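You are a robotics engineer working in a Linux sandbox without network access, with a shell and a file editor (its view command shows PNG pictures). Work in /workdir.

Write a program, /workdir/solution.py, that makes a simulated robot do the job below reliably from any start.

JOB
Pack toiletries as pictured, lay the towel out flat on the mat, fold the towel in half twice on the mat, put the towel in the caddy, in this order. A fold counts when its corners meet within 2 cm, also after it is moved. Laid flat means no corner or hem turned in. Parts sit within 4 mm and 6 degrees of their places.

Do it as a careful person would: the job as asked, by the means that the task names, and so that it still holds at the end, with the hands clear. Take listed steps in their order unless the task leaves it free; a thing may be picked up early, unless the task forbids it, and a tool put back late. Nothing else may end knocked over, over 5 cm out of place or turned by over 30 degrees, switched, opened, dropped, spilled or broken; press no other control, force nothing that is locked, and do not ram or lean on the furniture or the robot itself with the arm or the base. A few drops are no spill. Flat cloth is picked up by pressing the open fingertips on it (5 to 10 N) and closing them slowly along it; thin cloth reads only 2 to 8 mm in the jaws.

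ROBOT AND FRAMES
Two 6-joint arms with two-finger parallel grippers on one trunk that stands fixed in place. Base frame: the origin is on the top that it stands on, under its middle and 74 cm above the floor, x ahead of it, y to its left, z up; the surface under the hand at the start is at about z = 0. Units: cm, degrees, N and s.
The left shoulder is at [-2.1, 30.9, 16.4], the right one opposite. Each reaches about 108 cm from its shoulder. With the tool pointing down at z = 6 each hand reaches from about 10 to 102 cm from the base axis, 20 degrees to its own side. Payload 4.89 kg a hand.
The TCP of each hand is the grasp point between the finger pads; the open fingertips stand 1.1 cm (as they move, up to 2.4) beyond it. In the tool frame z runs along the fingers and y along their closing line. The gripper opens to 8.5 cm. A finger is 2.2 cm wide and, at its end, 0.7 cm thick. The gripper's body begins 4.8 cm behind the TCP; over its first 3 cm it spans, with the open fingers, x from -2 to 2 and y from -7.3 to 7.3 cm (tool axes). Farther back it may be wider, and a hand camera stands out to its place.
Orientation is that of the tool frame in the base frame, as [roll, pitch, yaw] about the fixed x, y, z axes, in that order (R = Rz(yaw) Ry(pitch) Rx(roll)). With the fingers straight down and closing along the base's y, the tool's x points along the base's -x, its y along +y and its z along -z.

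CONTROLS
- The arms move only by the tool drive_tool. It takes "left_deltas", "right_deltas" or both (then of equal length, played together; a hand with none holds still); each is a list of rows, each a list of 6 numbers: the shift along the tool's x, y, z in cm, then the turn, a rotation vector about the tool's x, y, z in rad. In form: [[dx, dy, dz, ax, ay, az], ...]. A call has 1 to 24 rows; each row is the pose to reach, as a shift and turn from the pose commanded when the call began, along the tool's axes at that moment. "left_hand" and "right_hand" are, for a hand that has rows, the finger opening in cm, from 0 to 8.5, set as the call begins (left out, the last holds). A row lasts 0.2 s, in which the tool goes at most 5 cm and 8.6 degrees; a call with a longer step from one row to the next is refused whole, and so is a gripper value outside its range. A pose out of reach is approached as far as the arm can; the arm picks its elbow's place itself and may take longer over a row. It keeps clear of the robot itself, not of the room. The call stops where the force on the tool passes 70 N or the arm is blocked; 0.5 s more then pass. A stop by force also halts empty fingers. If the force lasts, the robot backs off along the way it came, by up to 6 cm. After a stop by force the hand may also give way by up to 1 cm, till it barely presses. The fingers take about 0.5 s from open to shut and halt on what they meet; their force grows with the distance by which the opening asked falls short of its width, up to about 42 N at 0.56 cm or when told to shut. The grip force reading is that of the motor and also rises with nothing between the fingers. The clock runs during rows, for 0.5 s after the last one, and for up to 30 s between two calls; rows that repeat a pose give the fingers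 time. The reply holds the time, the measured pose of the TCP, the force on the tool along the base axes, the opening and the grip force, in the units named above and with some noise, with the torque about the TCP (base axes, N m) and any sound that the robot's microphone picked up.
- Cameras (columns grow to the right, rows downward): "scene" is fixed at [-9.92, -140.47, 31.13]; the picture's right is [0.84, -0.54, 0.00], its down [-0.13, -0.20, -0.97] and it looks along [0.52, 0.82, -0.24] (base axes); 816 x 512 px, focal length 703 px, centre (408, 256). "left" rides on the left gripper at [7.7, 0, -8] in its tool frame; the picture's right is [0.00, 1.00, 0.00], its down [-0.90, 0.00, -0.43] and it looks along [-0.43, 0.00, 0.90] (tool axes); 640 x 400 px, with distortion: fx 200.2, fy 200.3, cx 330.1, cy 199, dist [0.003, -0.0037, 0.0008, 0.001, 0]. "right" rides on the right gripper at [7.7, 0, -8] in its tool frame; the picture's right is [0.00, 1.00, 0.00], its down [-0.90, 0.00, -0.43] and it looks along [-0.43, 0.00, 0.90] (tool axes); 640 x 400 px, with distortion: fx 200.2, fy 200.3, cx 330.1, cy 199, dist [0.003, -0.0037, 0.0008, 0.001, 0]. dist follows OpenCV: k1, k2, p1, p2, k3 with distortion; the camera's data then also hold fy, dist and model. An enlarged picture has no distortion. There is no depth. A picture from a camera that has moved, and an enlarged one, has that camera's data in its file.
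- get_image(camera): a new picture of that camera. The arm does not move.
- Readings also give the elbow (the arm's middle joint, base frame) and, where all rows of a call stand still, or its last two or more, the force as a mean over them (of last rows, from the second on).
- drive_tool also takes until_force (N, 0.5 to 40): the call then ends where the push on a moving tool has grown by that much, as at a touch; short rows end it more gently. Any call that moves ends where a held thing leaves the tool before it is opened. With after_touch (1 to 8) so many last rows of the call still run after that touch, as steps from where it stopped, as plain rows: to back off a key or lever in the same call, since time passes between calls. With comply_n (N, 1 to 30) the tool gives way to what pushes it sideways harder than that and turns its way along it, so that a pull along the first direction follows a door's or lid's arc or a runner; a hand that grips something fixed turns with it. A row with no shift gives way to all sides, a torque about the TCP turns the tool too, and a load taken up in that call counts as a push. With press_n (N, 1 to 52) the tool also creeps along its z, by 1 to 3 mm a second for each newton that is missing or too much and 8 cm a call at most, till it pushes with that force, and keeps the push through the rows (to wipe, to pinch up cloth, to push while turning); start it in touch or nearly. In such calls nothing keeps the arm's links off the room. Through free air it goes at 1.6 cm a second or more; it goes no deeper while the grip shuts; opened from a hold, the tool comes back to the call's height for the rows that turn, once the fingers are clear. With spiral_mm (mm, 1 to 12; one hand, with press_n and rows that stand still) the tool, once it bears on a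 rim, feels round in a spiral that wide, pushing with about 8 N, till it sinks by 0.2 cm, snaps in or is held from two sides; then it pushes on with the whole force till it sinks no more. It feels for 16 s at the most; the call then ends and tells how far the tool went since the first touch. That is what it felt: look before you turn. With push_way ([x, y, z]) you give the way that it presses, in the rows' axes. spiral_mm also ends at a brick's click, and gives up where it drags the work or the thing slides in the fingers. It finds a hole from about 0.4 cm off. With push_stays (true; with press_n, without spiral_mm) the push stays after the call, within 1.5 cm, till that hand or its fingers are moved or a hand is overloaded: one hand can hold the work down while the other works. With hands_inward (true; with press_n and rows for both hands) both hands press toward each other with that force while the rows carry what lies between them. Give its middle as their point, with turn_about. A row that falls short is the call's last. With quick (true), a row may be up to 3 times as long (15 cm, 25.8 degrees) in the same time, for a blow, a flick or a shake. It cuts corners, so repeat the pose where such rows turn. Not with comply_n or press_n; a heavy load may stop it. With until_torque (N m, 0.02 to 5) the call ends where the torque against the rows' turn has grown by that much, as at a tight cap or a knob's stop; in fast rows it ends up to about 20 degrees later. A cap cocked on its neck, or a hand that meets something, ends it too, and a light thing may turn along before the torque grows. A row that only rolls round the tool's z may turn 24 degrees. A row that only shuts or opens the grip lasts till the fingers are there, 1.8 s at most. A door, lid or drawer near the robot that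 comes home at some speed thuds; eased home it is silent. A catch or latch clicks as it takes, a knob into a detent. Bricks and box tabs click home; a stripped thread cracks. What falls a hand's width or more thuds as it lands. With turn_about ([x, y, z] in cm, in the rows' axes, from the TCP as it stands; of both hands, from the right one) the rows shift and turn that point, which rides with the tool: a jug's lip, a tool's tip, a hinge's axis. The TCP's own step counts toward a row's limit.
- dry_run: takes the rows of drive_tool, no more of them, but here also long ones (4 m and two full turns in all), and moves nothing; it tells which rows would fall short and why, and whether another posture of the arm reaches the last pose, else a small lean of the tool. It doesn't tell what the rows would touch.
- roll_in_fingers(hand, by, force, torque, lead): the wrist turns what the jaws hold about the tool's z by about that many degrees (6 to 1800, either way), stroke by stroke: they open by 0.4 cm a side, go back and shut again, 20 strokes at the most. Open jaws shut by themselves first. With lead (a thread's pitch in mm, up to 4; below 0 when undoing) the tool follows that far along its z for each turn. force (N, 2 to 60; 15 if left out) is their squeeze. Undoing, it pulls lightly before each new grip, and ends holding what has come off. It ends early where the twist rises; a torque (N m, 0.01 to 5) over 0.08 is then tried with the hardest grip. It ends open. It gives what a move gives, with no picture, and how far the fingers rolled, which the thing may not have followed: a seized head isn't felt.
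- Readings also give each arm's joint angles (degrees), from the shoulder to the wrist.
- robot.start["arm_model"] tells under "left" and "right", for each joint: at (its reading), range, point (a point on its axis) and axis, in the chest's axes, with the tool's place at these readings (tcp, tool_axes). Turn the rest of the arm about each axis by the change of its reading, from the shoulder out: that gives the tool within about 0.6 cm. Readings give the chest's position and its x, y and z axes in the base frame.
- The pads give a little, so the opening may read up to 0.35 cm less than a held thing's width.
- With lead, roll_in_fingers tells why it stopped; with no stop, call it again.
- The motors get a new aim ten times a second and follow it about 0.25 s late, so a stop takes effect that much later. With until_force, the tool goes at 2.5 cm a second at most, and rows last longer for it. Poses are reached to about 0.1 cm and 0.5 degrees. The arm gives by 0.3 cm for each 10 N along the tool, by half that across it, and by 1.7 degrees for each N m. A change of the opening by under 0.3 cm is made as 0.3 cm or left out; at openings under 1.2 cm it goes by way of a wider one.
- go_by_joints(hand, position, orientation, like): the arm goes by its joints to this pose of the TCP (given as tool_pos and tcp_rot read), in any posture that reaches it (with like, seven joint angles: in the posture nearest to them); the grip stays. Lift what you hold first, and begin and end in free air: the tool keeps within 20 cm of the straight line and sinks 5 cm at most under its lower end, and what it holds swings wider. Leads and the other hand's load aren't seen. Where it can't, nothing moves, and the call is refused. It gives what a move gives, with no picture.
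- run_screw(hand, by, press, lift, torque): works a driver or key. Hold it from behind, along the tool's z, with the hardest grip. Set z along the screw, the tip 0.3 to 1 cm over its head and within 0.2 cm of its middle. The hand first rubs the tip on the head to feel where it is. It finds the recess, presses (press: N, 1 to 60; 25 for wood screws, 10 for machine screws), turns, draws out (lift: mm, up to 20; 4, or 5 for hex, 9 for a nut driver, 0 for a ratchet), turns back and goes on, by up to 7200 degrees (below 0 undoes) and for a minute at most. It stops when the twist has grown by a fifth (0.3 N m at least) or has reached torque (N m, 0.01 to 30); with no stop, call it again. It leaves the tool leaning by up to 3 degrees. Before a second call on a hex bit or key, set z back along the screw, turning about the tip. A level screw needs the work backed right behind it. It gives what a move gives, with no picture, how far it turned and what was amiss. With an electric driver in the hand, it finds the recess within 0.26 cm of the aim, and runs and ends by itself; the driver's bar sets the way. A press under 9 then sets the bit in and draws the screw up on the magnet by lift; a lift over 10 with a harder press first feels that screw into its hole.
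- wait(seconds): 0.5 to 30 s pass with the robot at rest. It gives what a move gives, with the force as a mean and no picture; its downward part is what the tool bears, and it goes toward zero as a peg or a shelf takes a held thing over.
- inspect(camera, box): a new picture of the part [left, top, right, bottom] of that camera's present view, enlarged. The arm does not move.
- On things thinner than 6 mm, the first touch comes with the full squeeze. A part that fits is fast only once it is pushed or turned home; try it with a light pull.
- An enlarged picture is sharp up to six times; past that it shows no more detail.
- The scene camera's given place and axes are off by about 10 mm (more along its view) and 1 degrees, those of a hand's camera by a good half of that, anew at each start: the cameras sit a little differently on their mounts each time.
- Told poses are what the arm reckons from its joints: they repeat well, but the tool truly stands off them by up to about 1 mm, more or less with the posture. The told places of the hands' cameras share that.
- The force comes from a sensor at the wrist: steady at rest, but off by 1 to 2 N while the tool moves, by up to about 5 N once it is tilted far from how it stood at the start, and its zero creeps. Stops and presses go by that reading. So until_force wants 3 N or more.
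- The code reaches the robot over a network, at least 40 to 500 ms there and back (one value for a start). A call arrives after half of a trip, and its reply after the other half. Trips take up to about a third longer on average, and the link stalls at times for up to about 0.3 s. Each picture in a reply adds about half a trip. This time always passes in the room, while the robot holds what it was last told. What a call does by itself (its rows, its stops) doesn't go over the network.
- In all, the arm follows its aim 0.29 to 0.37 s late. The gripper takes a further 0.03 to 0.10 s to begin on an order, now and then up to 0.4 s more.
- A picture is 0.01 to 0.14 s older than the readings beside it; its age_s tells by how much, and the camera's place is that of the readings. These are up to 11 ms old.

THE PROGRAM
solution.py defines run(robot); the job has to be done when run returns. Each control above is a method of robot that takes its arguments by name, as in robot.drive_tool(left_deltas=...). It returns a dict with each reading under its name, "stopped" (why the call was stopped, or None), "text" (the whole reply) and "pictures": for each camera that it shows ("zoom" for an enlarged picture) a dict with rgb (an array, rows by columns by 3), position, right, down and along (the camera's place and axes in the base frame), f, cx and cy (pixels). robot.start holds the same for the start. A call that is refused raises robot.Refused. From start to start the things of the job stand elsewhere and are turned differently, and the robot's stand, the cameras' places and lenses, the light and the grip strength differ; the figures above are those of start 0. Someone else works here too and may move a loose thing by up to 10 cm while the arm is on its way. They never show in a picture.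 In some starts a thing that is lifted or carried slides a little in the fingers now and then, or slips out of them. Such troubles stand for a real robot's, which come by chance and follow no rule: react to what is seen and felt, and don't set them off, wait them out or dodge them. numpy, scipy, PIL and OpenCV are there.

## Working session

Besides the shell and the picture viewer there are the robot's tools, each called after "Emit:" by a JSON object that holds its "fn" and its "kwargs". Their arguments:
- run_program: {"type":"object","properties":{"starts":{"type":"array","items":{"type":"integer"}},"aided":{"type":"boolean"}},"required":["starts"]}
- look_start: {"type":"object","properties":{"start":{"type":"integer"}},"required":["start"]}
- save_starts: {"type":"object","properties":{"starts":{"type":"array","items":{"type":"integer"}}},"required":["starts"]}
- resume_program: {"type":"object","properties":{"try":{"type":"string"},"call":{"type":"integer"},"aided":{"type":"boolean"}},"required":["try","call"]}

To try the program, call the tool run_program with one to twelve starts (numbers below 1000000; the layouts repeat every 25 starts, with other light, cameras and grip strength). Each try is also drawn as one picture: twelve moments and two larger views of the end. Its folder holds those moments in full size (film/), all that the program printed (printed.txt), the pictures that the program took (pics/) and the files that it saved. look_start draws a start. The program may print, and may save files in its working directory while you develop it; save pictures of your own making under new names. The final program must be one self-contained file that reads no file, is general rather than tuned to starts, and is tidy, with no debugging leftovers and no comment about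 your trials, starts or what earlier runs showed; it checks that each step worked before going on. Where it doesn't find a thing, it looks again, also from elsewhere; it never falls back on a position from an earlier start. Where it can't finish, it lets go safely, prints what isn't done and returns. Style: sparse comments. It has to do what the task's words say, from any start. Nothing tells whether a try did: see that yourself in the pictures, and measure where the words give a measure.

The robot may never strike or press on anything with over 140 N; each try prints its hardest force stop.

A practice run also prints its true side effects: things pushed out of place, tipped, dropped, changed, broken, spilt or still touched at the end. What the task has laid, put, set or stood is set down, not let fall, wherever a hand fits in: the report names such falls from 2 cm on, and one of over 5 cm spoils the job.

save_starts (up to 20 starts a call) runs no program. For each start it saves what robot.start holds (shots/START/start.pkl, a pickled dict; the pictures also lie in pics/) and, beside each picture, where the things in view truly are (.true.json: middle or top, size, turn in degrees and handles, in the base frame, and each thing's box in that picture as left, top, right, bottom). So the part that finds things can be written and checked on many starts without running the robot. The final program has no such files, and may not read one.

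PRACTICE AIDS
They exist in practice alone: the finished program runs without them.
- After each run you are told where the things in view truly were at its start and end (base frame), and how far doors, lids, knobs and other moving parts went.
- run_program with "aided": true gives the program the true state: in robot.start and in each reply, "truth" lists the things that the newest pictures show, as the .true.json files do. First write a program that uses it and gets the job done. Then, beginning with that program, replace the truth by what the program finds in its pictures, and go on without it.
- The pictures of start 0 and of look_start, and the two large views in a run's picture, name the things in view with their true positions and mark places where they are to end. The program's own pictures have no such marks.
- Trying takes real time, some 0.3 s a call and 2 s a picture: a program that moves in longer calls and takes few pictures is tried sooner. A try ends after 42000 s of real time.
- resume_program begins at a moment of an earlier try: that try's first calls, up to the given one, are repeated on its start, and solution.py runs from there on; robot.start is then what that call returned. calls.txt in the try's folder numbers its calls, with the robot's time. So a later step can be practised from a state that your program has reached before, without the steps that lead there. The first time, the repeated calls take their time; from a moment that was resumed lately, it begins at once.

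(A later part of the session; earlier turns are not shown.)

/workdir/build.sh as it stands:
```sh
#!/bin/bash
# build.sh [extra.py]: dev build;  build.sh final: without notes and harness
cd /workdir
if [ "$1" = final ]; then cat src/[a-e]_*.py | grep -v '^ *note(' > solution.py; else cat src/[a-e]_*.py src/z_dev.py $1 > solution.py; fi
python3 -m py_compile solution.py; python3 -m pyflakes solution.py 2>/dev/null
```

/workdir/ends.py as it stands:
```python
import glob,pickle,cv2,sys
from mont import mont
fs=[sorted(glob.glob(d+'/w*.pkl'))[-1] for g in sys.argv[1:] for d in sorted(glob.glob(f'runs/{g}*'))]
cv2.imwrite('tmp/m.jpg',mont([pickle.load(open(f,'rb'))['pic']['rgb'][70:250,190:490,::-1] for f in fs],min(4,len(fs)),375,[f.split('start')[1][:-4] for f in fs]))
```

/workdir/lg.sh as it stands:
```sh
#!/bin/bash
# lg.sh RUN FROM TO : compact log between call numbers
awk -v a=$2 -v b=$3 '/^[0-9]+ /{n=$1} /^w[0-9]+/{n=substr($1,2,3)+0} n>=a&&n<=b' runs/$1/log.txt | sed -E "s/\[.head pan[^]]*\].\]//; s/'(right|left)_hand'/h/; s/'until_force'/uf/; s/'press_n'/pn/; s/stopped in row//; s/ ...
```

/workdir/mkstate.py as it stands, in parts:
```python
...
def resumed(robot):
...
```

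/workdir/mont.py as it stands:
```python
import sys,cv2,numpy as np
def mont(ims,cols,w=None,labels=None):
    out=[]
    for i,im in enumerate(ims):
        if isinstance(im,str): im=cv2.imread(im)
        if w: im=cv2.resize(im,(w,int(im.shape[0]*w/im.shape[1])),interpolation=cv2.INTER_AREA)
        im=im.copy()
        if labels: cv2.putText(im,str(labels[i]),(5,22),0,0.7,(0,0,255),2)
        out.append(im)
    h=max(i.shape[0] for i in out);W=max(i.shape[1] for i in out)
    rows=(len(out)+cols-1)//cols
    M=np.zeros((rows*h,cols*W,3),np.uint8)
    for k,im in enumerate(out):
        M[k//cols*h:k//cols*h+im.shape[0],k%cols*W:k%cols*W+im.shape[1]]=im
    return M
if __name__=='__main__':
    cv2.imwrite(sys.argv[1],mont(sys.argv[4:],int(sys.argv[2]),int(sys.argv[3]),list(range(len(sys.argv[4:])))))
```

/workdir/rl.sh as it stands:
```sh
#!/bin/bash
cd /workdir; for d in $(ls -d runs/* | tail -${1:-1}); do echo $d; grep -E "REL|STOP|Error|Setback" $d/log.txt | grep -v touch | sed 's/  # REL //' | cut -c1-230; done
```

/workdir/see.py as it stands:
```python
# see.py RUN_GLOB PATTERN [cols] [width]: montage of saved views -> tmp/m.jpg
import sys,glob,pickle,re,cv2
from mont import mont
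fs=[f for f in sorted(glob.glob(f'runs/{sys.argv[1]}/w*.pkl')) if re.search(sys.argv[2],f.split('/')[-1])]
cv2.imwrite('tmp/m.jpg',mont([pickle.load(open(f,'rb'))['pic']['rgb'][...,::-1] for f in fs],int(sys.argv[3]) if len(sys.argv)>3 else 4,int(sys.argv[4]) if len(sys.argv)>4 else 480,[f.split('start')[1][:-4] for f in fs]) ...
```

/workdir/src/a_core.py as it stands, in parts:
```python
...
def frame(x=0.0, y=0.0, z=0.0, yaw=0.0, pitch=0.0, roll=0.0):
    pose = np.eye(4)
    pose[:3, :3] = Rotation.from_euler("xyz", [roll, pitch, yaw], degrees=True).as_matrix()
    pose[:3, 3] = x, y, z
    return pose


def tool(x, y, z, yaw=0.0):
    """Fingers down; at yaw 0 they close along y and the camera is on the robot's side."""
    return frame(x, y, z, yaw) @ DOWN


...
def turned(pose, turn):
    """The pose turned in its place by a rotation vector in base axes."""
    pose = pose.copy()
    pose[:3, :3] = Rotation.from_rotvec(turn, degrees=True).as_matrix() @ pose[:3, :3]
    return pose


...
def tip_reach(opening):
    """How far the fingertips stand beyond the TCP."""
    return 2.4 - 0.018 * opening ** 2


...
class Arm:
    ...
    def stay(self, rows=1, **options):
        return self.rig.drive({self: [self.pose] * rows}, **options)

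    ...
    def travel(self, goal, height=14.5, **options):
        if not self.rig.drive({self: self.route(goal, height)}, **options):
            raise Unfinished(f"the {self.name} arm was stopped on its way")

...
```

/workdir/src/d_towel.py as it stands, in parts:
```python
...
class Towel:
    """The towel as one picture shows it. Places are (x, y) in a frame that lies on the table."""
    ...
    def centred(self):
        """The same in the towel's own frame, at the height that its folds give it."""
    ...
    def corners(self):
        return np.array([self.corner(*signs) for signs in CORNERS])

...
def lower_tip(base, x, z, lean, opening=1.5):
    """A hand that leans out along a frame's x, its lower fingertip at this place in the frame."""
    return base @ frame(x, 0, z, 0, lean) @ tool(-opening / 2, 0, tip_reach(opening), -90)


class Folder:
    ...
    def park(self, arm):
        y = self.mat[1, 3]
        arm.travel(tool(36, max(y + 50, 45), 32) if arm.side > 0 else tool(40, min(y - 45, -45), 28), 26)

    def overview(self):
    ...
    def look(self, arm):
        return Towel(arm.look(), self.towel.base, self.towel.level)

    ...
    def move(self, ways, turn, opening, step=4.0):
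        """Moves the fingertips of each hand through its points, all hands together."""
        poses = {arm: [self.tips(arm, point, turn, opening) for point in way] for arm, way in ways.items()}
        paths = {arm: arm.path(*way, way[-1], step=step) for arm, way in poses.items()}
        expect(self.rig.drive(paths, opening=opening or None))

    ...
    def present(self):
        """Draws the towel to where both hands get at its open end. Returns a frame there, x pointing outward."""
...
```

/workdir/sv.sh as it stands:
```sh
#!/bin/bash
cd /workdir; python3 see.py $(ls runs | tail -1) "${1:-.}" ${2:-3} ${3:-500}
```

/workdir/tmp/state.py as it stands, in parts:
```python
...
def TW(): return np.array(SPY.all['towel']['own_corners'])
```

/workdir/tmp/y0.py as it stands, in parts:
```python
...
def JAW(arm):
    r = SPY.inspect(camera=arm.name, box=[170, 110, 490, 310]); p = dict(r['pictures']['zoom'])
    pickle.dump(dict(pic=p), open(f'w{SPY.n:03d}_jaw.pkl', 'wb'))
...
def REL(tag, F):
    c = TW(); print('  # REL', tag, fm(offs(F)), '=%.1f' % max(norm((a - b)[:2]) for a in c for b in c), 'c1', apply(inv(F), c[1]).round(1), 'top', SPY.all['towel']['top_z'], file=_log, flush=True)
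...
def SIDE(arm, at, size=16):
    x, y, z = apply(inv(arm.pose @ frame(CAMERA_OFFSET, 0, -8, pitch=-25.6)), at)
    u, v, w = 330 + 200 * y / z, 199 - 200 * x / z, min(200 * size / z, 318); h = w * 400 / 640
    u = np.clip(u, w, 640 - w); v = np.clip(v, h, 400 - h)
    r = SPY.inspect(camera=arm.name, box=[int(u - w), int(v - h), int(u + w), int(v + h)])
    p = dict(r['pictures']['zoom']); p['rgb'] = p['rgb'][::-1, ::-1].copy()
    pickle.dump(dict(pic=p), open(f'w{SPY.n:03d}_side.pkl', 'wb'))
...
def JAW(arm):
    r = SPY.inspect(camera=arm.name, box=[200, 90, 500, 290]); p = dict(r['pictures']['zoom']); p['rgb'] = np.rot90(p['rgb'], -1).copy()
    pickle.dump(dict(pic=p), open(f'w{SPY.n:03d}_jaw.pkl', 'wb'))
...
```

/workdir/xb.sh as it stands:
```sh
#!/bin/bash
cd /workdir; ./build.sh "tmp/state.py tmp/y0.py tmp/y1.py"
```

```bash
cd /workdir && python3 s2.py 074; python3 ends.py 074
```

```text
0: f f p0.41 p0.41 @58 once (-0.3 -1.3)(-0.3 -0.5) p0.78 @75 twice (-0.1 0.1)(-0.3 -0.5)(0.4 -1.0) =1.2 t3.6 s1.07 @107 END (-3.3 -1.0)(-2.8 -1.9)(-2.5 -1.7) =3.4 t5.4 c1(7.6 -2.7)
2: f f p0.41 p0.41 @57 once (-0.5 -1.6)(0.0 -0.8) p1.0 @74 twice (0.7 0.0)(0.1 -0.8)(0.9 -0.6) =1.1 t3.5 s0.88 @105 END (-1.9 -1.2)(-1.7 -2.4)(-1.9 -1.1) =2.9 t5.7 c1(7.6 -2.0)
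3: f f p0.45 p0.4 @58 once (-0.4 -1.6)(-0.1 -0.9) p0.85 @77 twice (0.1 -0.6)(-0.1 -1.0)(0.4 -1.5) =1.6 t3.3 s0.93 REACH@101 SB@101:scoop @107 twice (-9.6 7.1)(0.8 -0.5)(-7.9 7.7) =12.9 t6.3 @116 twice (2.2 1.3)(0.8 -0.3)(3.4 2.4) =4.2 t3.6 @125 twice (2.0 1.3)(0.9 -0.2)(3.2 2.7) =4.2 t6.1 @132 twice (2.2 0.9)(0.8 -0.4)(3.6 2.0) =4.1 t6.0 REACH@154 s0.93 REACH@156 SB@156:scoop @162 twice (1.8 0.2)(3.2 -1.1)(6.4 1.5) =6.6 t5.8 @171 twice (3.4 1.5)(3.1 -1.0)(7.2 4.5) =8.5 t6.6 @178 twice (3.2 1.8)(3.2 -0.7)(6.7 5.1) =8.4 t7.0 @185 twice (3.3 1.4)(3.1 -1.0)(7.2 4.5) =8.5 t5.5 REACH@197 REACH@198 REACH@207 s1.93 REACH@209 SB@209:scoop @217 twice (-13.0 2.7)(-7.2 -3.3)(-8.3 5.0) =13.3 t4.8 @224 twice (-12.4 2.8)(-5.6 -3.1)(-7.7 5.2) =12.7 t4.8 # material UNFINISHED the towel would not lie as it should
4: f f p0.6 p0.4 @58 once (-0.9 -1.7)(0.1 -1.4) @68 once (-0.9 -1.7)(1.5 -1.9) p0.88 @87 twice (2.2 -1.9)(1.4 -1.7)(2.2 -2.6) =3.4 t4.0 s0.92 @118 END (-2.0 -10.2)(-1.4 -9.9)(-2.1 -10.0) =10.4 t5.7 c1(-2.7 -3.5)
6: f f p0.43 p0.6 @56 once (-0.3 -1.3)(-0.1 -0.7) p1.08 @73 twice (0.4 0.4)(-0.1 -0.7)(0.7 -0.7) =1.2 t3.3 s1.13 @105 END (-1.3 -0.0)(1.5 0.1)(-1.0 -0.5) =2.8 t5.3 c1(7.6 -4.2)
8: f f p0.4 p0.55 @58 once (-1.6 -2.7)(0.1 -0.7) p0.84 @75 twice (0.6 0.0)(0.1 -0.7)(-1.2 -0.3) =1.8 t3.7 s1.08 @106 END (-1.8 0.4)(-1.4 -0.7)(-2.8 0.3) =2.8 t5.1 c1(7.2 -4.0)
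9: f f p0.44 p0.44 @60 once (-0.7 -1.6)(0.1 -0.9) p0.76 @79 twice (0.7 0.5)(0.2 -0.9)(1.2 -0.9) =1.5 t3.3 s1.28 @111 END (-1.3 0.9)(-1.3 -0.1)(-1.1 -0.0) =1.6 t5.6 c1(7.0 -5.1)
12: f f p0.48 p0.45 @58 once (-0.4 -1.6)(0.0 -1.0) p0.83 @75 twice (0.6 -0.9)(0.0 -1.0)(1.1 -1.6) =1.9 t3.3 s0.83 REACH@99 SB@99:scoop @105 twice (-12.7 14.5)(-8.4 12.9)(-12.1 13.9) =19.3 t7.6 @112 twice (-10.2 15.3)(-5.2 12.5)(-9.6 13.0) =18.4 t6.3 f STOP@128 STOP@128 @131 twice (-7.9 19.1)(-1.7 14.8)(-7.6 16.0) =20.7 t6.7 f @153 twice (-9.6 14.8)(-0.8 12.0)(-8.2 11.9) =17.6 t5.5 @160 twice (-8.5 14.2)(0.1 11.5)(-7.4 11.8) =16.5 t5.6 @167 twice (-6.6 12.1)(1.9 10.4)(-5.7 11.1) =13.8 t5.6 f REACH@180 # material UNFINISHED the left arm was stopped on its way
14: f f p0.44 p0.4 @58 once (-0.2 -1.5)(-0.1 -0.7) p0.84 @77 twice (0.2 0.5)(-0.1 -0.7)(0.7 -0.5) =1.2 t3.4 s1.04 @109 END (-3.4 -0.2)(-2.5 -2.0)(-2.5 -0.8) =3.4 t5.0 c1(7.6 -2.3)
16: f f p0.65 p0.44 @58 once (-0.5 -1.4)(0.0 -1.2) @68 once (-0.5 -1.5)(0.1 -1.2) p0.68 @89 twice (1.7 -0.3)(0.2 -1.2)(1.4 -2.0) =2.4 t3.2 s1.09 REACH@113 SB@113:scoop @121 twice (-16.2 4.7)(-6.7 -3.4)(-13.9 2.7) =16.9 t5.9 @130 twice (-5.0 -5.6)(-6.3 -5.1)(-3.9 -4.4) =8.1 t5.5 s1.29 REACH@154 SB@154:scoop @162 twice (-11.4 -0.2)(-3.6 -2.9)(-6.6 -0.3) =11.4 t8.1 @173 twice (-11.8 -1.1)(-3.5 -3.1)(-17.7 -3.3) =18.0 t5.8 @182 twice (-10.1 -7.4)(-1.4 -4.5)(-17.9 -11.8) =21.4 t5.6 @195 twice (-10.7 -7.4)(-6.4 -6.7)(-15.7 -10.0) =18.6 t5.5 @206 twice (-13.1 -4.7)(-8.5 -6.8)(-17.5 -5.3) =18.3 t5.6 @217 once (-5.2 0.8)(-10.2 -4.9) REACH@219 # material UNFINISHED the left arm was stopped on its way
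19: f f p0.44 p0.64 @60 once (-0.3 -1.0)(-0.1 -0.4) p0.81 @77 twice (0.9 -0.4)(-0.1 -0.4)(1.5 -2.0) =2.5 t3.5 REACH@88 # material UNFINISHED the left arm was stopped on its way
22: f f p0.44 p0.44 @55 once (-0.5 -1.2)(-0.5 -0.6) p0.92 @72 twice (0.4 -0.1)(-0.6 -0.5)(0.4 -1.8) =1.8 t3.6 s1.12 @103 END (-3.0 -0.1)(-1.7 -0.0)(-2.6 -1.2) =3.0 t6.0 c1(7.6 -2.7)
```

View /workdir/tmp/m.jpg

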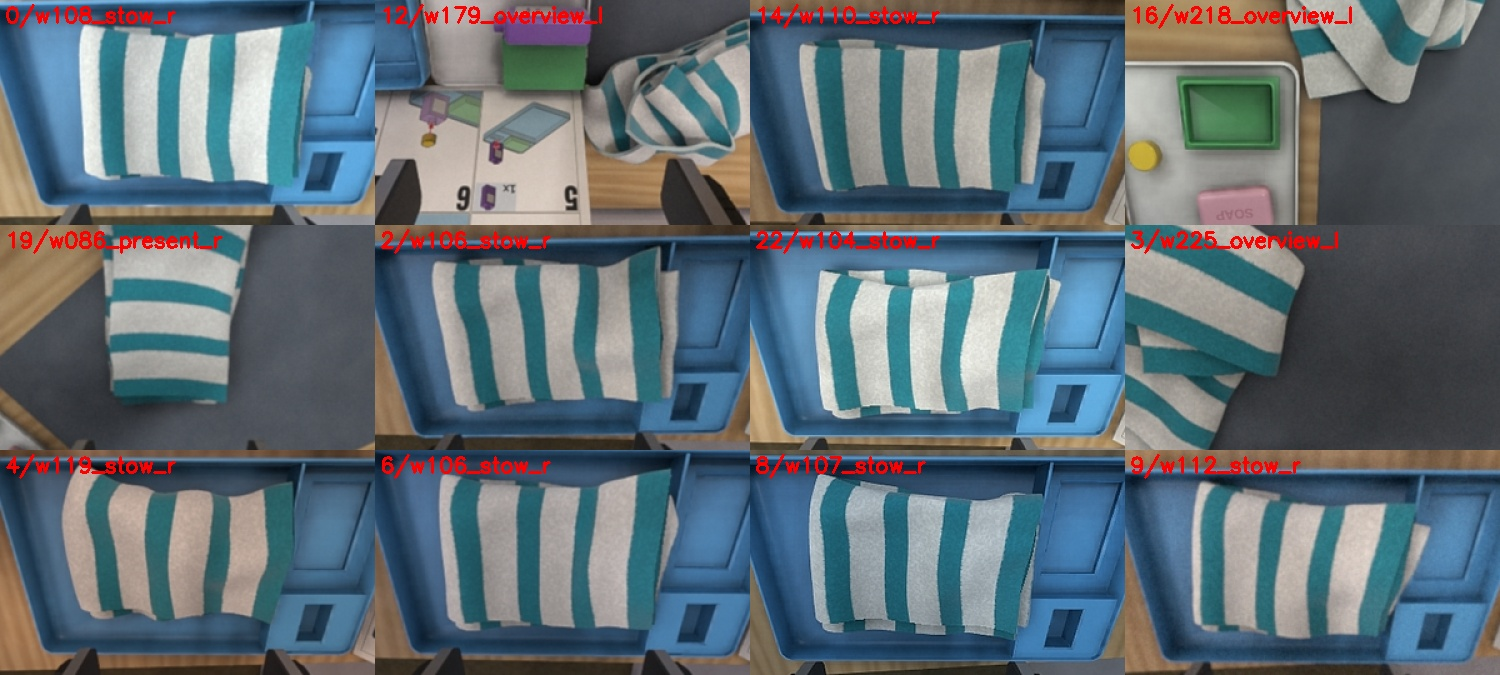

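```bash
cd /workdir; grep -h "out of reach" runs/074_start{3,19}/log.txt | head -1 | cut -c1-700;  grep -h "out of reach" runs/074_start19/log.txt | cut -c1-700; ./lg.sh 074_start3 98 101 150; ./lg.sh 074_start0 100 106 170; cat tmp/kin.py | head -60
```

```text
101 scoop r t=220.2 p=[24.76, 15.82, 24.31] r=[-156.1, 0.2, 53.8] F=[2.1, 2.3, -1.5] o=0.88 g=30.4   ['right hand out of reach, approached as far as the arm can: row 13 (row 13: joint 6 at its end (1 is at the shoulder); short by 1.1 cm and 1.0 degrees)']
88 scoop l t=217.2 p=[31.35, 15.4, 8.72] r=[-179.9, 29.9, 143.7] F=[0.1, 0.2, -0.7] o=8.52 g=0.0 {'left_hand': 8.5}  ["left hand out of reach, approached as far as the arm can: row 20 (row 20: the arm would meet the robot's body; short by 1.3 cm and 0.0 degrees)"]
98 scoop r t=210.7 p=[33.77,9.05,3.34] r=[-129.9,0.3,53.6] F=[2.0,0.8,0.3] o=0.95 g=33.7 {h: 0.0} 
 = towel [[31.3,3.2,2.3],[31.8,4.1,0.4],[32.4,3.3,1.0],[32.4,3.0,1.5]] 4.3 0.23
99 scoop l t=212.0 p=[28.49,12.52,8.37] r=[179.9,29.9,143.2] F=[0.0,1.5,-0.3] o=6.53 g=0.1 {h: 6.5} 
 = towel [[30.9,3.2,2.3],[31.6,4.1,0.6],[32.1,3.2,1.1],[32.0,3.0,1.6]] 4.7 0.24
100 park l t=216.9 p=[36.03,67.24,31.99] r=[179.8,0.2,-179.9] F=[0.0,-1.0,0.7] o=6.53 g=0.0 
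 # STAGE scooped 0.93
101 scoop r t=220.2 p=[24.76,15.82,24.31] r=[-156.1,0.2,53.8] F=[2.1,2.3,-1.5] o=0.88 g=30.4 ['right hand out of reach,approached as far as the arm ca
 = towel [[21.8,9.6,24.1],[26.8,11.5,22.6],[24.0,9.4,22.9],[23.5,9.2,23.6]] 25.8 0.1
 # SETBACK scoop:expect(arm.move(lower_tip(middle,-6,10,35),low
100 lay_in r t=270.3 p=[21.88,-79.04,28.97] r=[-160.5,0.6,83.8] F=[-0.2,0.8,-0.8] o=1.04 g=38.6 
 = towel [[21.4,-85.2,30.5],[25.3,-82.6,25.3],[23.7,-85.3,29.2],[22.6,-84.8,30.6]] 30.6 0.09
101 lay_in r t=272.3 p=[21.73,-90.34,29.05] r=[-160.4,0.3,89.8] F=[0.1,1.3,-1.2] o=1.04 g=38.9 
 = towel [[21.9,-96.6,30.6],[25.4,-93.4,25.2],[24.4,-96.3,29.2],[23.1,-95.9,30.6]] 30.7 0.09
w102_lay_in_r
 # STAGE hang 0.08 [ 29.36 -91.46 0. -0.55]
103 lay_in r t=278.9 p=[28.73,-90.42,15.87] r=[-146.2,0.0,89.3] F=[-0.9,1.0,-1.2] o=1.04 g=38.9 
 = towel [[30.1,-96.4,16.7],[31.4,-93.5,11.4],[32.0,-95.7,14.6],[30.8,-95.8,16.8]] 17.3 0.15
104 lay_in r t=283.0 p=[33.31,-90.54,5.49] r=[-138.3,0.1,89.2] F=[0.6,1.9,0.0] o=1.04 g=38.9 
 = towel [[35.8,-95.6,6.2],[35.3,-93.0,0.7],[36.8,-95.4,3.3],[36.3,-95.2,5.4]] 7.1 0.2
105 lay_in r t=284.5 p=[31.94,-90.52,6.01] r=[-137.8,0.0,89.6] F=[0.1,1.5,-1.4] o=4.51 g=0.3 {h: 4.5} 
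 = towel [[37.0,-95.8,4.7],[35.8,-93.2,0.7],[37.3,-95.6,3.5],[37.4,-94.9,4.3]] 7.2 0.22
106 lay_in r t=288.0 p=[37.57,-90.5,8.98] r=[-137.8,0.0,89.6] F=[-1.0,1.4,-1.6] o=4.51 g=0.0 
 = towel [[37.9,-97.3,4.8],[36.9,-93.9,0.7],[38.7,-96.8,4.0],[38.5,-96.6,4.5]] 6.5 0.24
# offline UR kinematics: ik(side,pose)->(q,capsules); gap(capsA,capsB); room(caps,maty,caddyx)
import numpy as np,sys
exec(open('/workdir/src/a_core.py').read())
def ik(side,T):
    b=np.array([6,42*side,16.38]); z=T[:3,2]; w=T[:3,3]-24.2*z; d=(w-b)[:2]; r=norm(d)
    if r<13: return None
    az=np.arctan2(d[1],d[0])+side*np.arcsin(12.7/r); u=np.array([np.cos(az),np.sin(az),0]); n=-side*np.array([-u[1],u[0],0])
    a5=unit(np.cross(n,z))*side
    w2=w-10*a5; w1=w2-12.7*n; X,Z=(w1-b)@u,(w1-b)[2]; D=np.hypot(X,Z)
    if D>81.6: return None
    el=np.arccos((D*D-42.5**2-39.2**2)/(2*42.5*39.2)); sh=np.arctan2(Z,X)+np.arccos((D*D+42.5**2-39.2**2)/(2*42.5*D))
    e=b+42.5*(np.cos(sh)*u+[0,0,np.sin(sh)])
    j2=90-np.degrees(sh); j3=np.degrees(el); j4=j2+j3+np.degrees(np.arctan2(a5[2],a5@u))
    j6=np.degrees(np.arctan2(np.cross(a5,-T[:3,0])@z,a5@-T[:3,0]))*-side
    q=np.array([-side*np.degrees(az),j2,j3,j4,np.degrees(np.arccos(n@z)),j6])
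    P=lambda *p:apply(T,p)
    caps=dict(base=(b*[1,1,0],b,7),shoulder=(b,b+15*n,6.5),upper=(b+13.8*n,e+13.8*n,5.5),elbow=(e,e+15*n,6.5),fore=(e,w1,4.5),w1=(w1-2*n,w2,4.5),w2=(w2-2*a5,w,4.5),w3=(w-2*z,P(0,0,-9),4.5),fing=(P(0,-4.5,-5.5),P(0,4.5,-5.5),2.3),cam=(P(7.7,-2,-9.5),P(7.7,2,-9.5),3))
    return q,caps
S=np.linspace(0,1,14)[:,None]
pts=lambda c:c[0]+S*(c[1]-c[0])
def gap(A,B):
    return min((round(norm(pts(a)[:,None]-pts(b),axis=2).min()-a[2]-b[2],1),i,j) for i,a in A.items() for j,b in B.items())
def room(A,my,cx=33):
    out=[]
    for k,c in A.items():
        if k in('base','shoulder','fing'):continue
        p=pts(c); box=lambda lo,hi,p=p:norm(np.maximum(np.maximum(np.array(lo)-p,p-hi),0),axis=1).min()-c[2]
        card=apply(inv(frame(55,0,0,0,-54)),p)
        out+=[(p[:,2].min()-c[2],k,'table'),(77-p[:,0].max()-c[2],k,'wall'),(box((0,my-70,-1),(33,my-28,0),card),k,'card'),(box((42,my+32,0),(52,my+55,15)),k,'trap'),(box((cx+11,my-67,0),(cx+14.5,my-62.5,10.4)),k,'bottle')]
    m=min(out); return round(m[0],1),m[1],m[2]
```

```bash
cd /workdir && python3 mkstate.py 060_start120:186 060_start104:167 060_start119:172 074_start0:75 074_start14:77 074_start2:74 074_start22:72 074_start6:73 074_start9:79 074_start3:77 074_start19:77 >/dev/null; cat >> tmp/y0.py <<'E'
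def xscoop3(f, end, inset=4.5, side=0.4, off=0, depth=3.3, pick=50, first=7, second=5.5, spread=8.5):
    arm, helper = f.rig.right, f.rig.left; REL('before', end); mid = end @ frame(y=side)
    T = lambda x, z, lean, o=6: lower_tip(mid, x, z, lean, o)
    arm.travel(T(7, 2, 55), 10, opening=6)
    stops = [end @ frame(-inset, off, h, 0, -30) @ tool(0, 0, tip_reach(8.5)) for h in (6.5, 4, 0.3)]
    helper.travel(stops[0], 20, opening=8.5); helper.move(stops[1]); helper.move(stops[2], step=0.4, until_force=3.5)
    helper.stay(2, opening=first, press_n=6)
    arm.move(T(1, 0.72, 48)); arm.move(T(-1, 0.72, 48), T(-1.8, 1.0, 62), step=0.3)
    helper.stay(2, opening=second, press_n=6)
    arm.move(T(-depth, 1.0, 62), step=0.4); REL('in', end)
    helper.stay(2, opening=spread, press_n=5); helper.move(helper.pose @ frame(z=-6)); REL('spread', end)
    return T
E
cat > tmp/y1.py <<'E'
def dev_run(robot):
    f = resumed(robot); arm, helper = f.rig.right, f.rig.left; f.overview(); end = f.present()
    T = xscoop3(f, end); JAW(arm); f.park(helper)
    for o in (4, 2.5, 0): arm.move(T(-3.3, 1.2, 50, max(o, 1.5)), opening=o)
    REL(f'shut {arm.opening}', end); JAW(arm)
    arm.move(T(-6, 10, 45, 1.5), step=2); REL('up', end); JAW(arm)
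    arm.move(T(-10, 25, 45, 1.5), step=2); REL('up', end); JAW(arm)
    K = frame(40, -28, 0, 45); arm.move(lower_tip(K, 0, 25, 45))
    helper.travel(turned(tool(34, -10, 24, -90), (-60, 0, 0)), 30, opening=8.5)
    SIDE(helper, (40, -28, 23), 12); arm.move(lower_tip(K, 0, 25, 20)); SIDE(helper, (40, -28, 23), 12); REL('20', K)
E
./xb.sh
```

```text
(no output)
```

Emit:
{"fn": "resume_program", "kwargs": {"try": "074_start0", "call": 75, "aided": true}}

```text
start 0: the program ran to its end; ended at 285 s after 37 calls; force stops 0; side effects: striped towel is still touched; picture: runs/075_start0/film.png
truly, at the start (base frame, cm): caddy middle [29.3, -91.4, 1.6], turned -90.0 degrees; soap dish middle [29.2, -68.5, 1.3], turned -92.0 degrees; pink soap middle [37.7, -68.8, 1.6], turned -87.0 degrees; travel shampoo middle [43.5, -77.0, 5.1], turned -2.0 degrees; soap dish lid middle [46.0, -69.0, 1.5], turned -92.0 degrees; shampoo cap middle [32.5, -76.7, 1.3], turned 88.0 degrees; towel middle [33.1, -20.4, 0.4], its own corners [[21.3, 3.8, 0.3], [17.3, -40.1, 0.5], [44.6, -43.6, 0.4], [48.3, -0.3, 0.3]], 100% lying open; mat top [38.5, -33.0, 0.2], turned -90.0 degrees; caddy top [24.6, -91.4, 0.4], turned -90.0 degrees; mosquito trap middle [47.0, 4.5, 6.8], turned -90.0 degrees; emergency lantern middle [47.3, 16.4, 7.5], turned -90.0 degrees; white toiletry tray middle [37.6, -71.3, 0.6], turned -92.0 degrees; green lead middle [32.0, 13.8, 0.2]; wifi router middle [48.1, 27.8, 7.3], turned -90.0 degrees; yellow lead middle [22.5, 10.3, 0.2]
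truly, at the end (base frame, cm): caddy middle [29.3, -91.4, 1.6], turned -90.0 degrees; soap dish middle [29.2, -68.5, 1.3], turned -92.0 degrees; pink soap middle [37.7, -68.8, 1.6], turned -87.0 degrees; travel shampoo middle [43.5, -77.0, 5.1], turned -2.0 degrees; soap dish lid middle [46.0, -69.0, 1.5], turned -92.0 degrees; shampoo cap middle [32.5, -76.7, 1.3], turned 88.0 degrees; towel middle [39.6, -29.3, 18.1], its own corners [[44.6, -32.9, 28.7], [45.8, -28.4, 24.0], [46.5, -30.6, 27.4], [45.2, -31.4, 28.9]], 8% lying open; mat top [38.5, -33.0, 0.2], turned -90.0 degrees; caddy top [24.6, -91.4, 0.4], turned -90.0 degrees; mosquito trap middle [47.0, 4.5, 6.8], turned -90.0 degrees; yellow lead middle [22.5, 10.3, 0.2]; green lead middle [32.0, 13.8, 0.2]; emergency lantern middle [47.3, 16.4, 7.5], turned -90.0 degrees; yellow small plug middle [24.7, 24.2, 0.6], turned 0.0 degrees; wifi router middle [48.1, 27.8, 7.3], turned -90.0 degrees
```

```bash
cd /workdir && ./rl.sh 1; ./sv.sh jaw 4 220; cp tmp/m.jpg tmp/m1.jpg; ./sv.sh side 2 440; python3 -c "
import cv2,numpy as np
a,b=cv2.imread('tmp/m1.jpg'),cv2.imread('tmp/m.jpg'); cv2.imwrite('tmp/m.jpg',np.vstack([a,b]))"
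```

```text
runs/075_start0
before (-0.3 0.2)(-0.4 -0.6)(0.3 -0.9) =1.2 c1 [-0.5 -6.3  0.4] top 3.4
in (-1.0 0.3)(-1.0 -0.7)(-0.3 -1.0) =1.4 c1 [-0.3 -3.9  0.5] top 5.3
spread (-0.6 0.0)(-1.0 -0.8)(-0.1 -1.2) =1.3 c1 [-1.  -5.4  0.4] top 4.2
shut 1.0 (-0.8 0.1)(-1.2 -0.7)(-0.5 -0.9) =1.4 c1 [-0.8 -5.4  0.4] top 4.5
up (-2.8 1.2)(-1.3 -0.7)(-2.3 0.0) =3.0 c1 [-2.5 -3.3  7.9] top 13.4
up (-2.3 1.2)(-1.7 -0.6)(-1.9 -0.0) =2.5 c1 [-6.6 -4.  22.9] top 28.5
20 (-2.3 4.0)(-2.1 1.1)(-1.8 2.5) =4.7 c1 [ 3.8 -4.4 24. ] top 28.9
4
2
```

View /workdir/tmp/m.jpg

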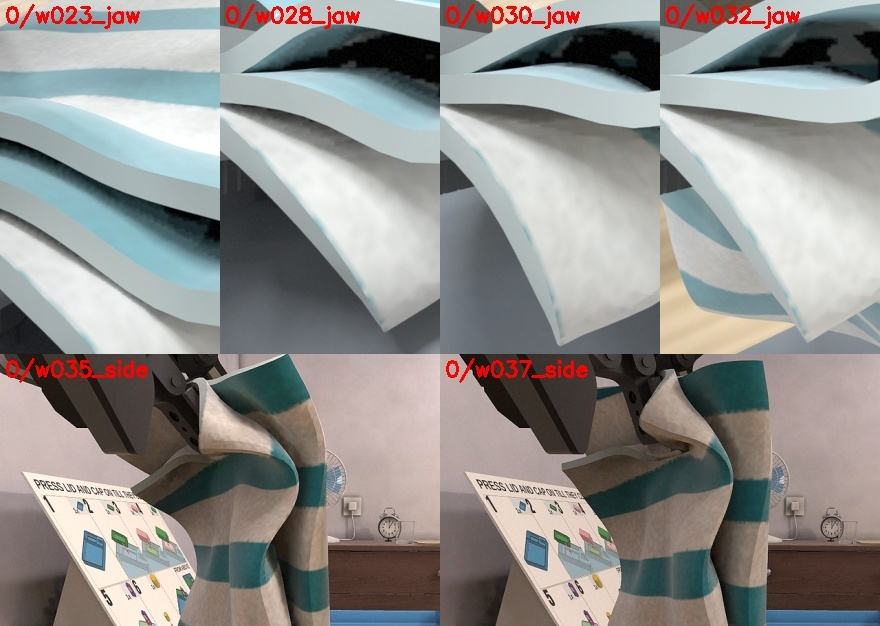

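```bash
cd /workdir; cat >> tmp/y0.py <<'E'
def find_end(f, goal):
    arm = f.rig.right
    arm.travel(goal @ tool(0, -4, 20, -90), opening=8.5)
    towel = Towel(arm.look(), goal).centred()
    return towel.base @ frame(0, towel.corners[1:3, 1].mean(), 0, -90)
def xscoop4(f, end, inset=4.5, side=0.4, off=0, depth=3.3, pick=50, first=7, second=5.5, spread=8.5, yaw=0):
    arm, helper = f.rig.right, f.rig.left
    T = lambda x, z, lean, o=6, yaw=yaw: lower_tip(end @ frame(x, side, 0, yaw), 0, z, lean, o)
    arm.travel(T(7, 2, 55), 10, opening=6)
    stops = [end @ frame(-inset, off, h, 0, -30) @ tool(0, 0, tip_reach(8.5)) for h in (6.5, 4, 0.3)]
    helper.travel(stops[0], 20, opening=8.5); helper.move(stops[1]); helper.move(stops[2], step=0.4, until_force=3.5)
    helper.stay(2, opening=first, press_n=6)
    arm.move(T(1, 0.72, 48)); arm.move(T(-1, 0.72, 48), T(-1.8, 1.0, 62), step=0.3)
    helper.stay(2, opening=second, press_n=6)
    arm.move(T(-depth, 1.0, 62), step=0.4)
    helper.stay(2, opening=spread, press_n=5); helper.move(helper.pose @ frame(z=-6)); f.park(helper)
    for o in (4, 2.5, 0): arm.move(T(-depth, 1.2, pick, max(o, 1.5), 0), opening=o)
    f.read = arm.opening
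    arm.move(T(-6, 10, 40, 1.5, 0), T(-16, 26, 30, 1.5, 0), step=2)
    c = TW(); f.droop = c[2, 2] - c[1, 2]
def xland(f, C, way):
    arm = f.rig.right; B = lambda x, y, z, lean, o=1.5: lower_tip(C @ frame(y=y), x, z, lean, o)
    arm.move(*[B(*p) for p in way], step=1.2)
    arm.move(B(*way[-1], 4.5), opening=4.5)
    x, y, z, lean = way[-1]; arm.move(B(x + 5.6, y, z + 2.9, lean, 4.5), step=0.6)
WD = [(-15.5, 0, 25, 25), (-15.5, 0, 20.5, 25), (-5, 0, 16, 30), (1, -0.5, 10, 40), (3.7, -1, 6.5, 42), (1.2, 0.5, 2.8, 42)]
E
cat > tmp/y1.py <<'E'
def dev_run(robot):
    f = resumed(robot); arm, helper = f.rig.right, f.rig.left; f.overview(); end = f.present(); REL('before', end)
    goal = end @ frame(-11, 0, 0, 90); C = end @ frame(-5, 0, -0.2)
    for k, kw in enumerate((dict(depth=2.5), dict(depth=2.5), dict(depth=2.5, yaw=-20, side=0.8), dict(depth=2.5, yaw=-20, side=0.8), dict(depth=2.5, off=-1.2, side=-0.8))):
        xscoop4(f, end, **kw); xland(f, C, WD)
        end = find_end(f, goal); REL(f'{kw} o{f.read} droop {f.droop:.1f}', C)
E
./xb.sh
```

```text
(no output)
```

Emit:
{"fn": "resume_program", "kwargs": {"try": "074_start0", "call": 75, "aided": true}}

```text
start 0: the program ran to its end; ended at 546 s after 122 calls; force stops 0; side effects: none; picture: runs/076_start0/film.png
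truly, at the start (base frame, cm): caddy middle [29.3, -91.4, 1.6], turned -90.0 degrees; soap dish middle [29.2, -68.5, 1.3], turned -92.0 degrees; pink soap middle [37.7, -68.8, 1.6], turned -87.0 degrees; travel shampoo middle [43.5, -77.0, 5.1], turned -2.0 degrees; soap dish lid middle [46.0, -69.0, 1.5], turned -92.0 degrees; shampoo cap middle [32.5, -76.7, 1.3], turned 88.0 degrees; towel middle [33.1, -20.4, 0.4], its own corners [[21.3, 3.8, 0.3], [17.3, -40.1, 0.5], [44.6, -43.6, 0.4], [48.3, -0.3, 0.3]], 100% lying open; mat top [38.5, -33.0, 0.2], turned -90.0 degrees; caddy top [24.6, -91.4, 0.4], turned -90.0 degrees; mosquito trap middle [47.0, 4.5, 6.8], turned -90.0 degrees; emergency lantern middle [47.3, 16.4, 7.5], turned -90.0 degrees; white toiletry tray middle [37.6, -71.3, 0.6], turned -92.0 degrees; green lead middle [32.0, 13.8, 0.2]; wifi router middle [48.1, 27.8, 7.3], turned -90.0 degrees; yellow lead middle [22.5, 10.3, 0.2]
truly, at the end (base frame, cm): caddy middle [29.3, -91.4, 1.6], turned -90.0 degrees; soap dish middle [29.2, -68.5, 1.3], turned -92.0 degrees; pink soap middle [37.7, -68.8, 1.6], turned -87.0 degrees; travel shampoo middle [43.5, -77.0, 5.1], turned -2.0 degrees; soap dish lid middle [46.0, -69.0, 1.5], turned -92.0 degrees; shampoo cap middle [32.5, -76.7, 1.3], turned 88.0 degrees; towel middle [27.9, -19.7, 1.3], its own corners [[32.9, -30.5, 2.0], [33.0, -30.4, 0.4], [36.5, -29.9, 1.1], [33.2, -29.7, 1.5]], 28% lying open; mat top [38.5, -33.0, 0.2], turned -90.0 degrees; caddy top [24.6, -91.4, 0.4], turned -90.0 degrees; charging chart middle [63.9, 39.0, 18.7], turned -90.0 degrees; battery pack middle [47.1, 61.2, 6.9], turned -90.0 degrees; mosquito trap middle [47.0, 4.5, 6.8], turned -90.0 degrees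; wifi router middle [48.1, 27.8, 7.3], turned -90.0 degrees; green small plug middle [34.2, 28.5, 0.5], turned 0.0 degrees; green wide plug middle [29.8, 28.6, 0.5], turned 0.0 degrees; yellow lead middle [22.5, 10.3, 0.2]
```

```bash
cd /workdir && ./rl.sh 1
```

```text
runs/076_start0
before (-0.2 0.1)(-0.4 -0.5)(0.3 -1.0) =1.2 c1 [-0.3 -6.8  0.4] top 3.4
{'depth': 2.5} o0.89 droop 0.6 (-1.0 0.2)(-0.0 -1.5)(-0.4 -0.5) =1.9 c1 [ 7.1 -7.1  0.6] top 3.4
{'depth': 2.5} o1.07 droop 1.5 (-1.1 0.6)(-0.0 -0.3)(-0.4 0.3) =1.3 c1 [ 7.4 -6.9  0.6] top 3.6
{'depth': 2.5, 'yaw': -20, 'side': 0.8} o1.0 droop 2.4 (-1.8 1.6)(0.5 -1.6)(-0.8 1.1) =4.0 c1 [ 8.1 -6.6  0.6] top 3.5
{'depth': 2.5, 'yaw': -20, 'side': 0.8} o0.89 droop 4.6 (-6.0 -1.9)(-4.5 -4.8)(-5.6 -1.9) =6.6 c1 [ 2.4 -3.4  0.6] top 4.1
{'depth': 2.5, 'off': -1.2, 'side': -0.8} o1.07 droop 5.7 (-0.1 0.0)(2.5 -2.5)(0.7 0.3) =3.6 c1 [ 6.6 -5.8  0.6] top 4.2
```

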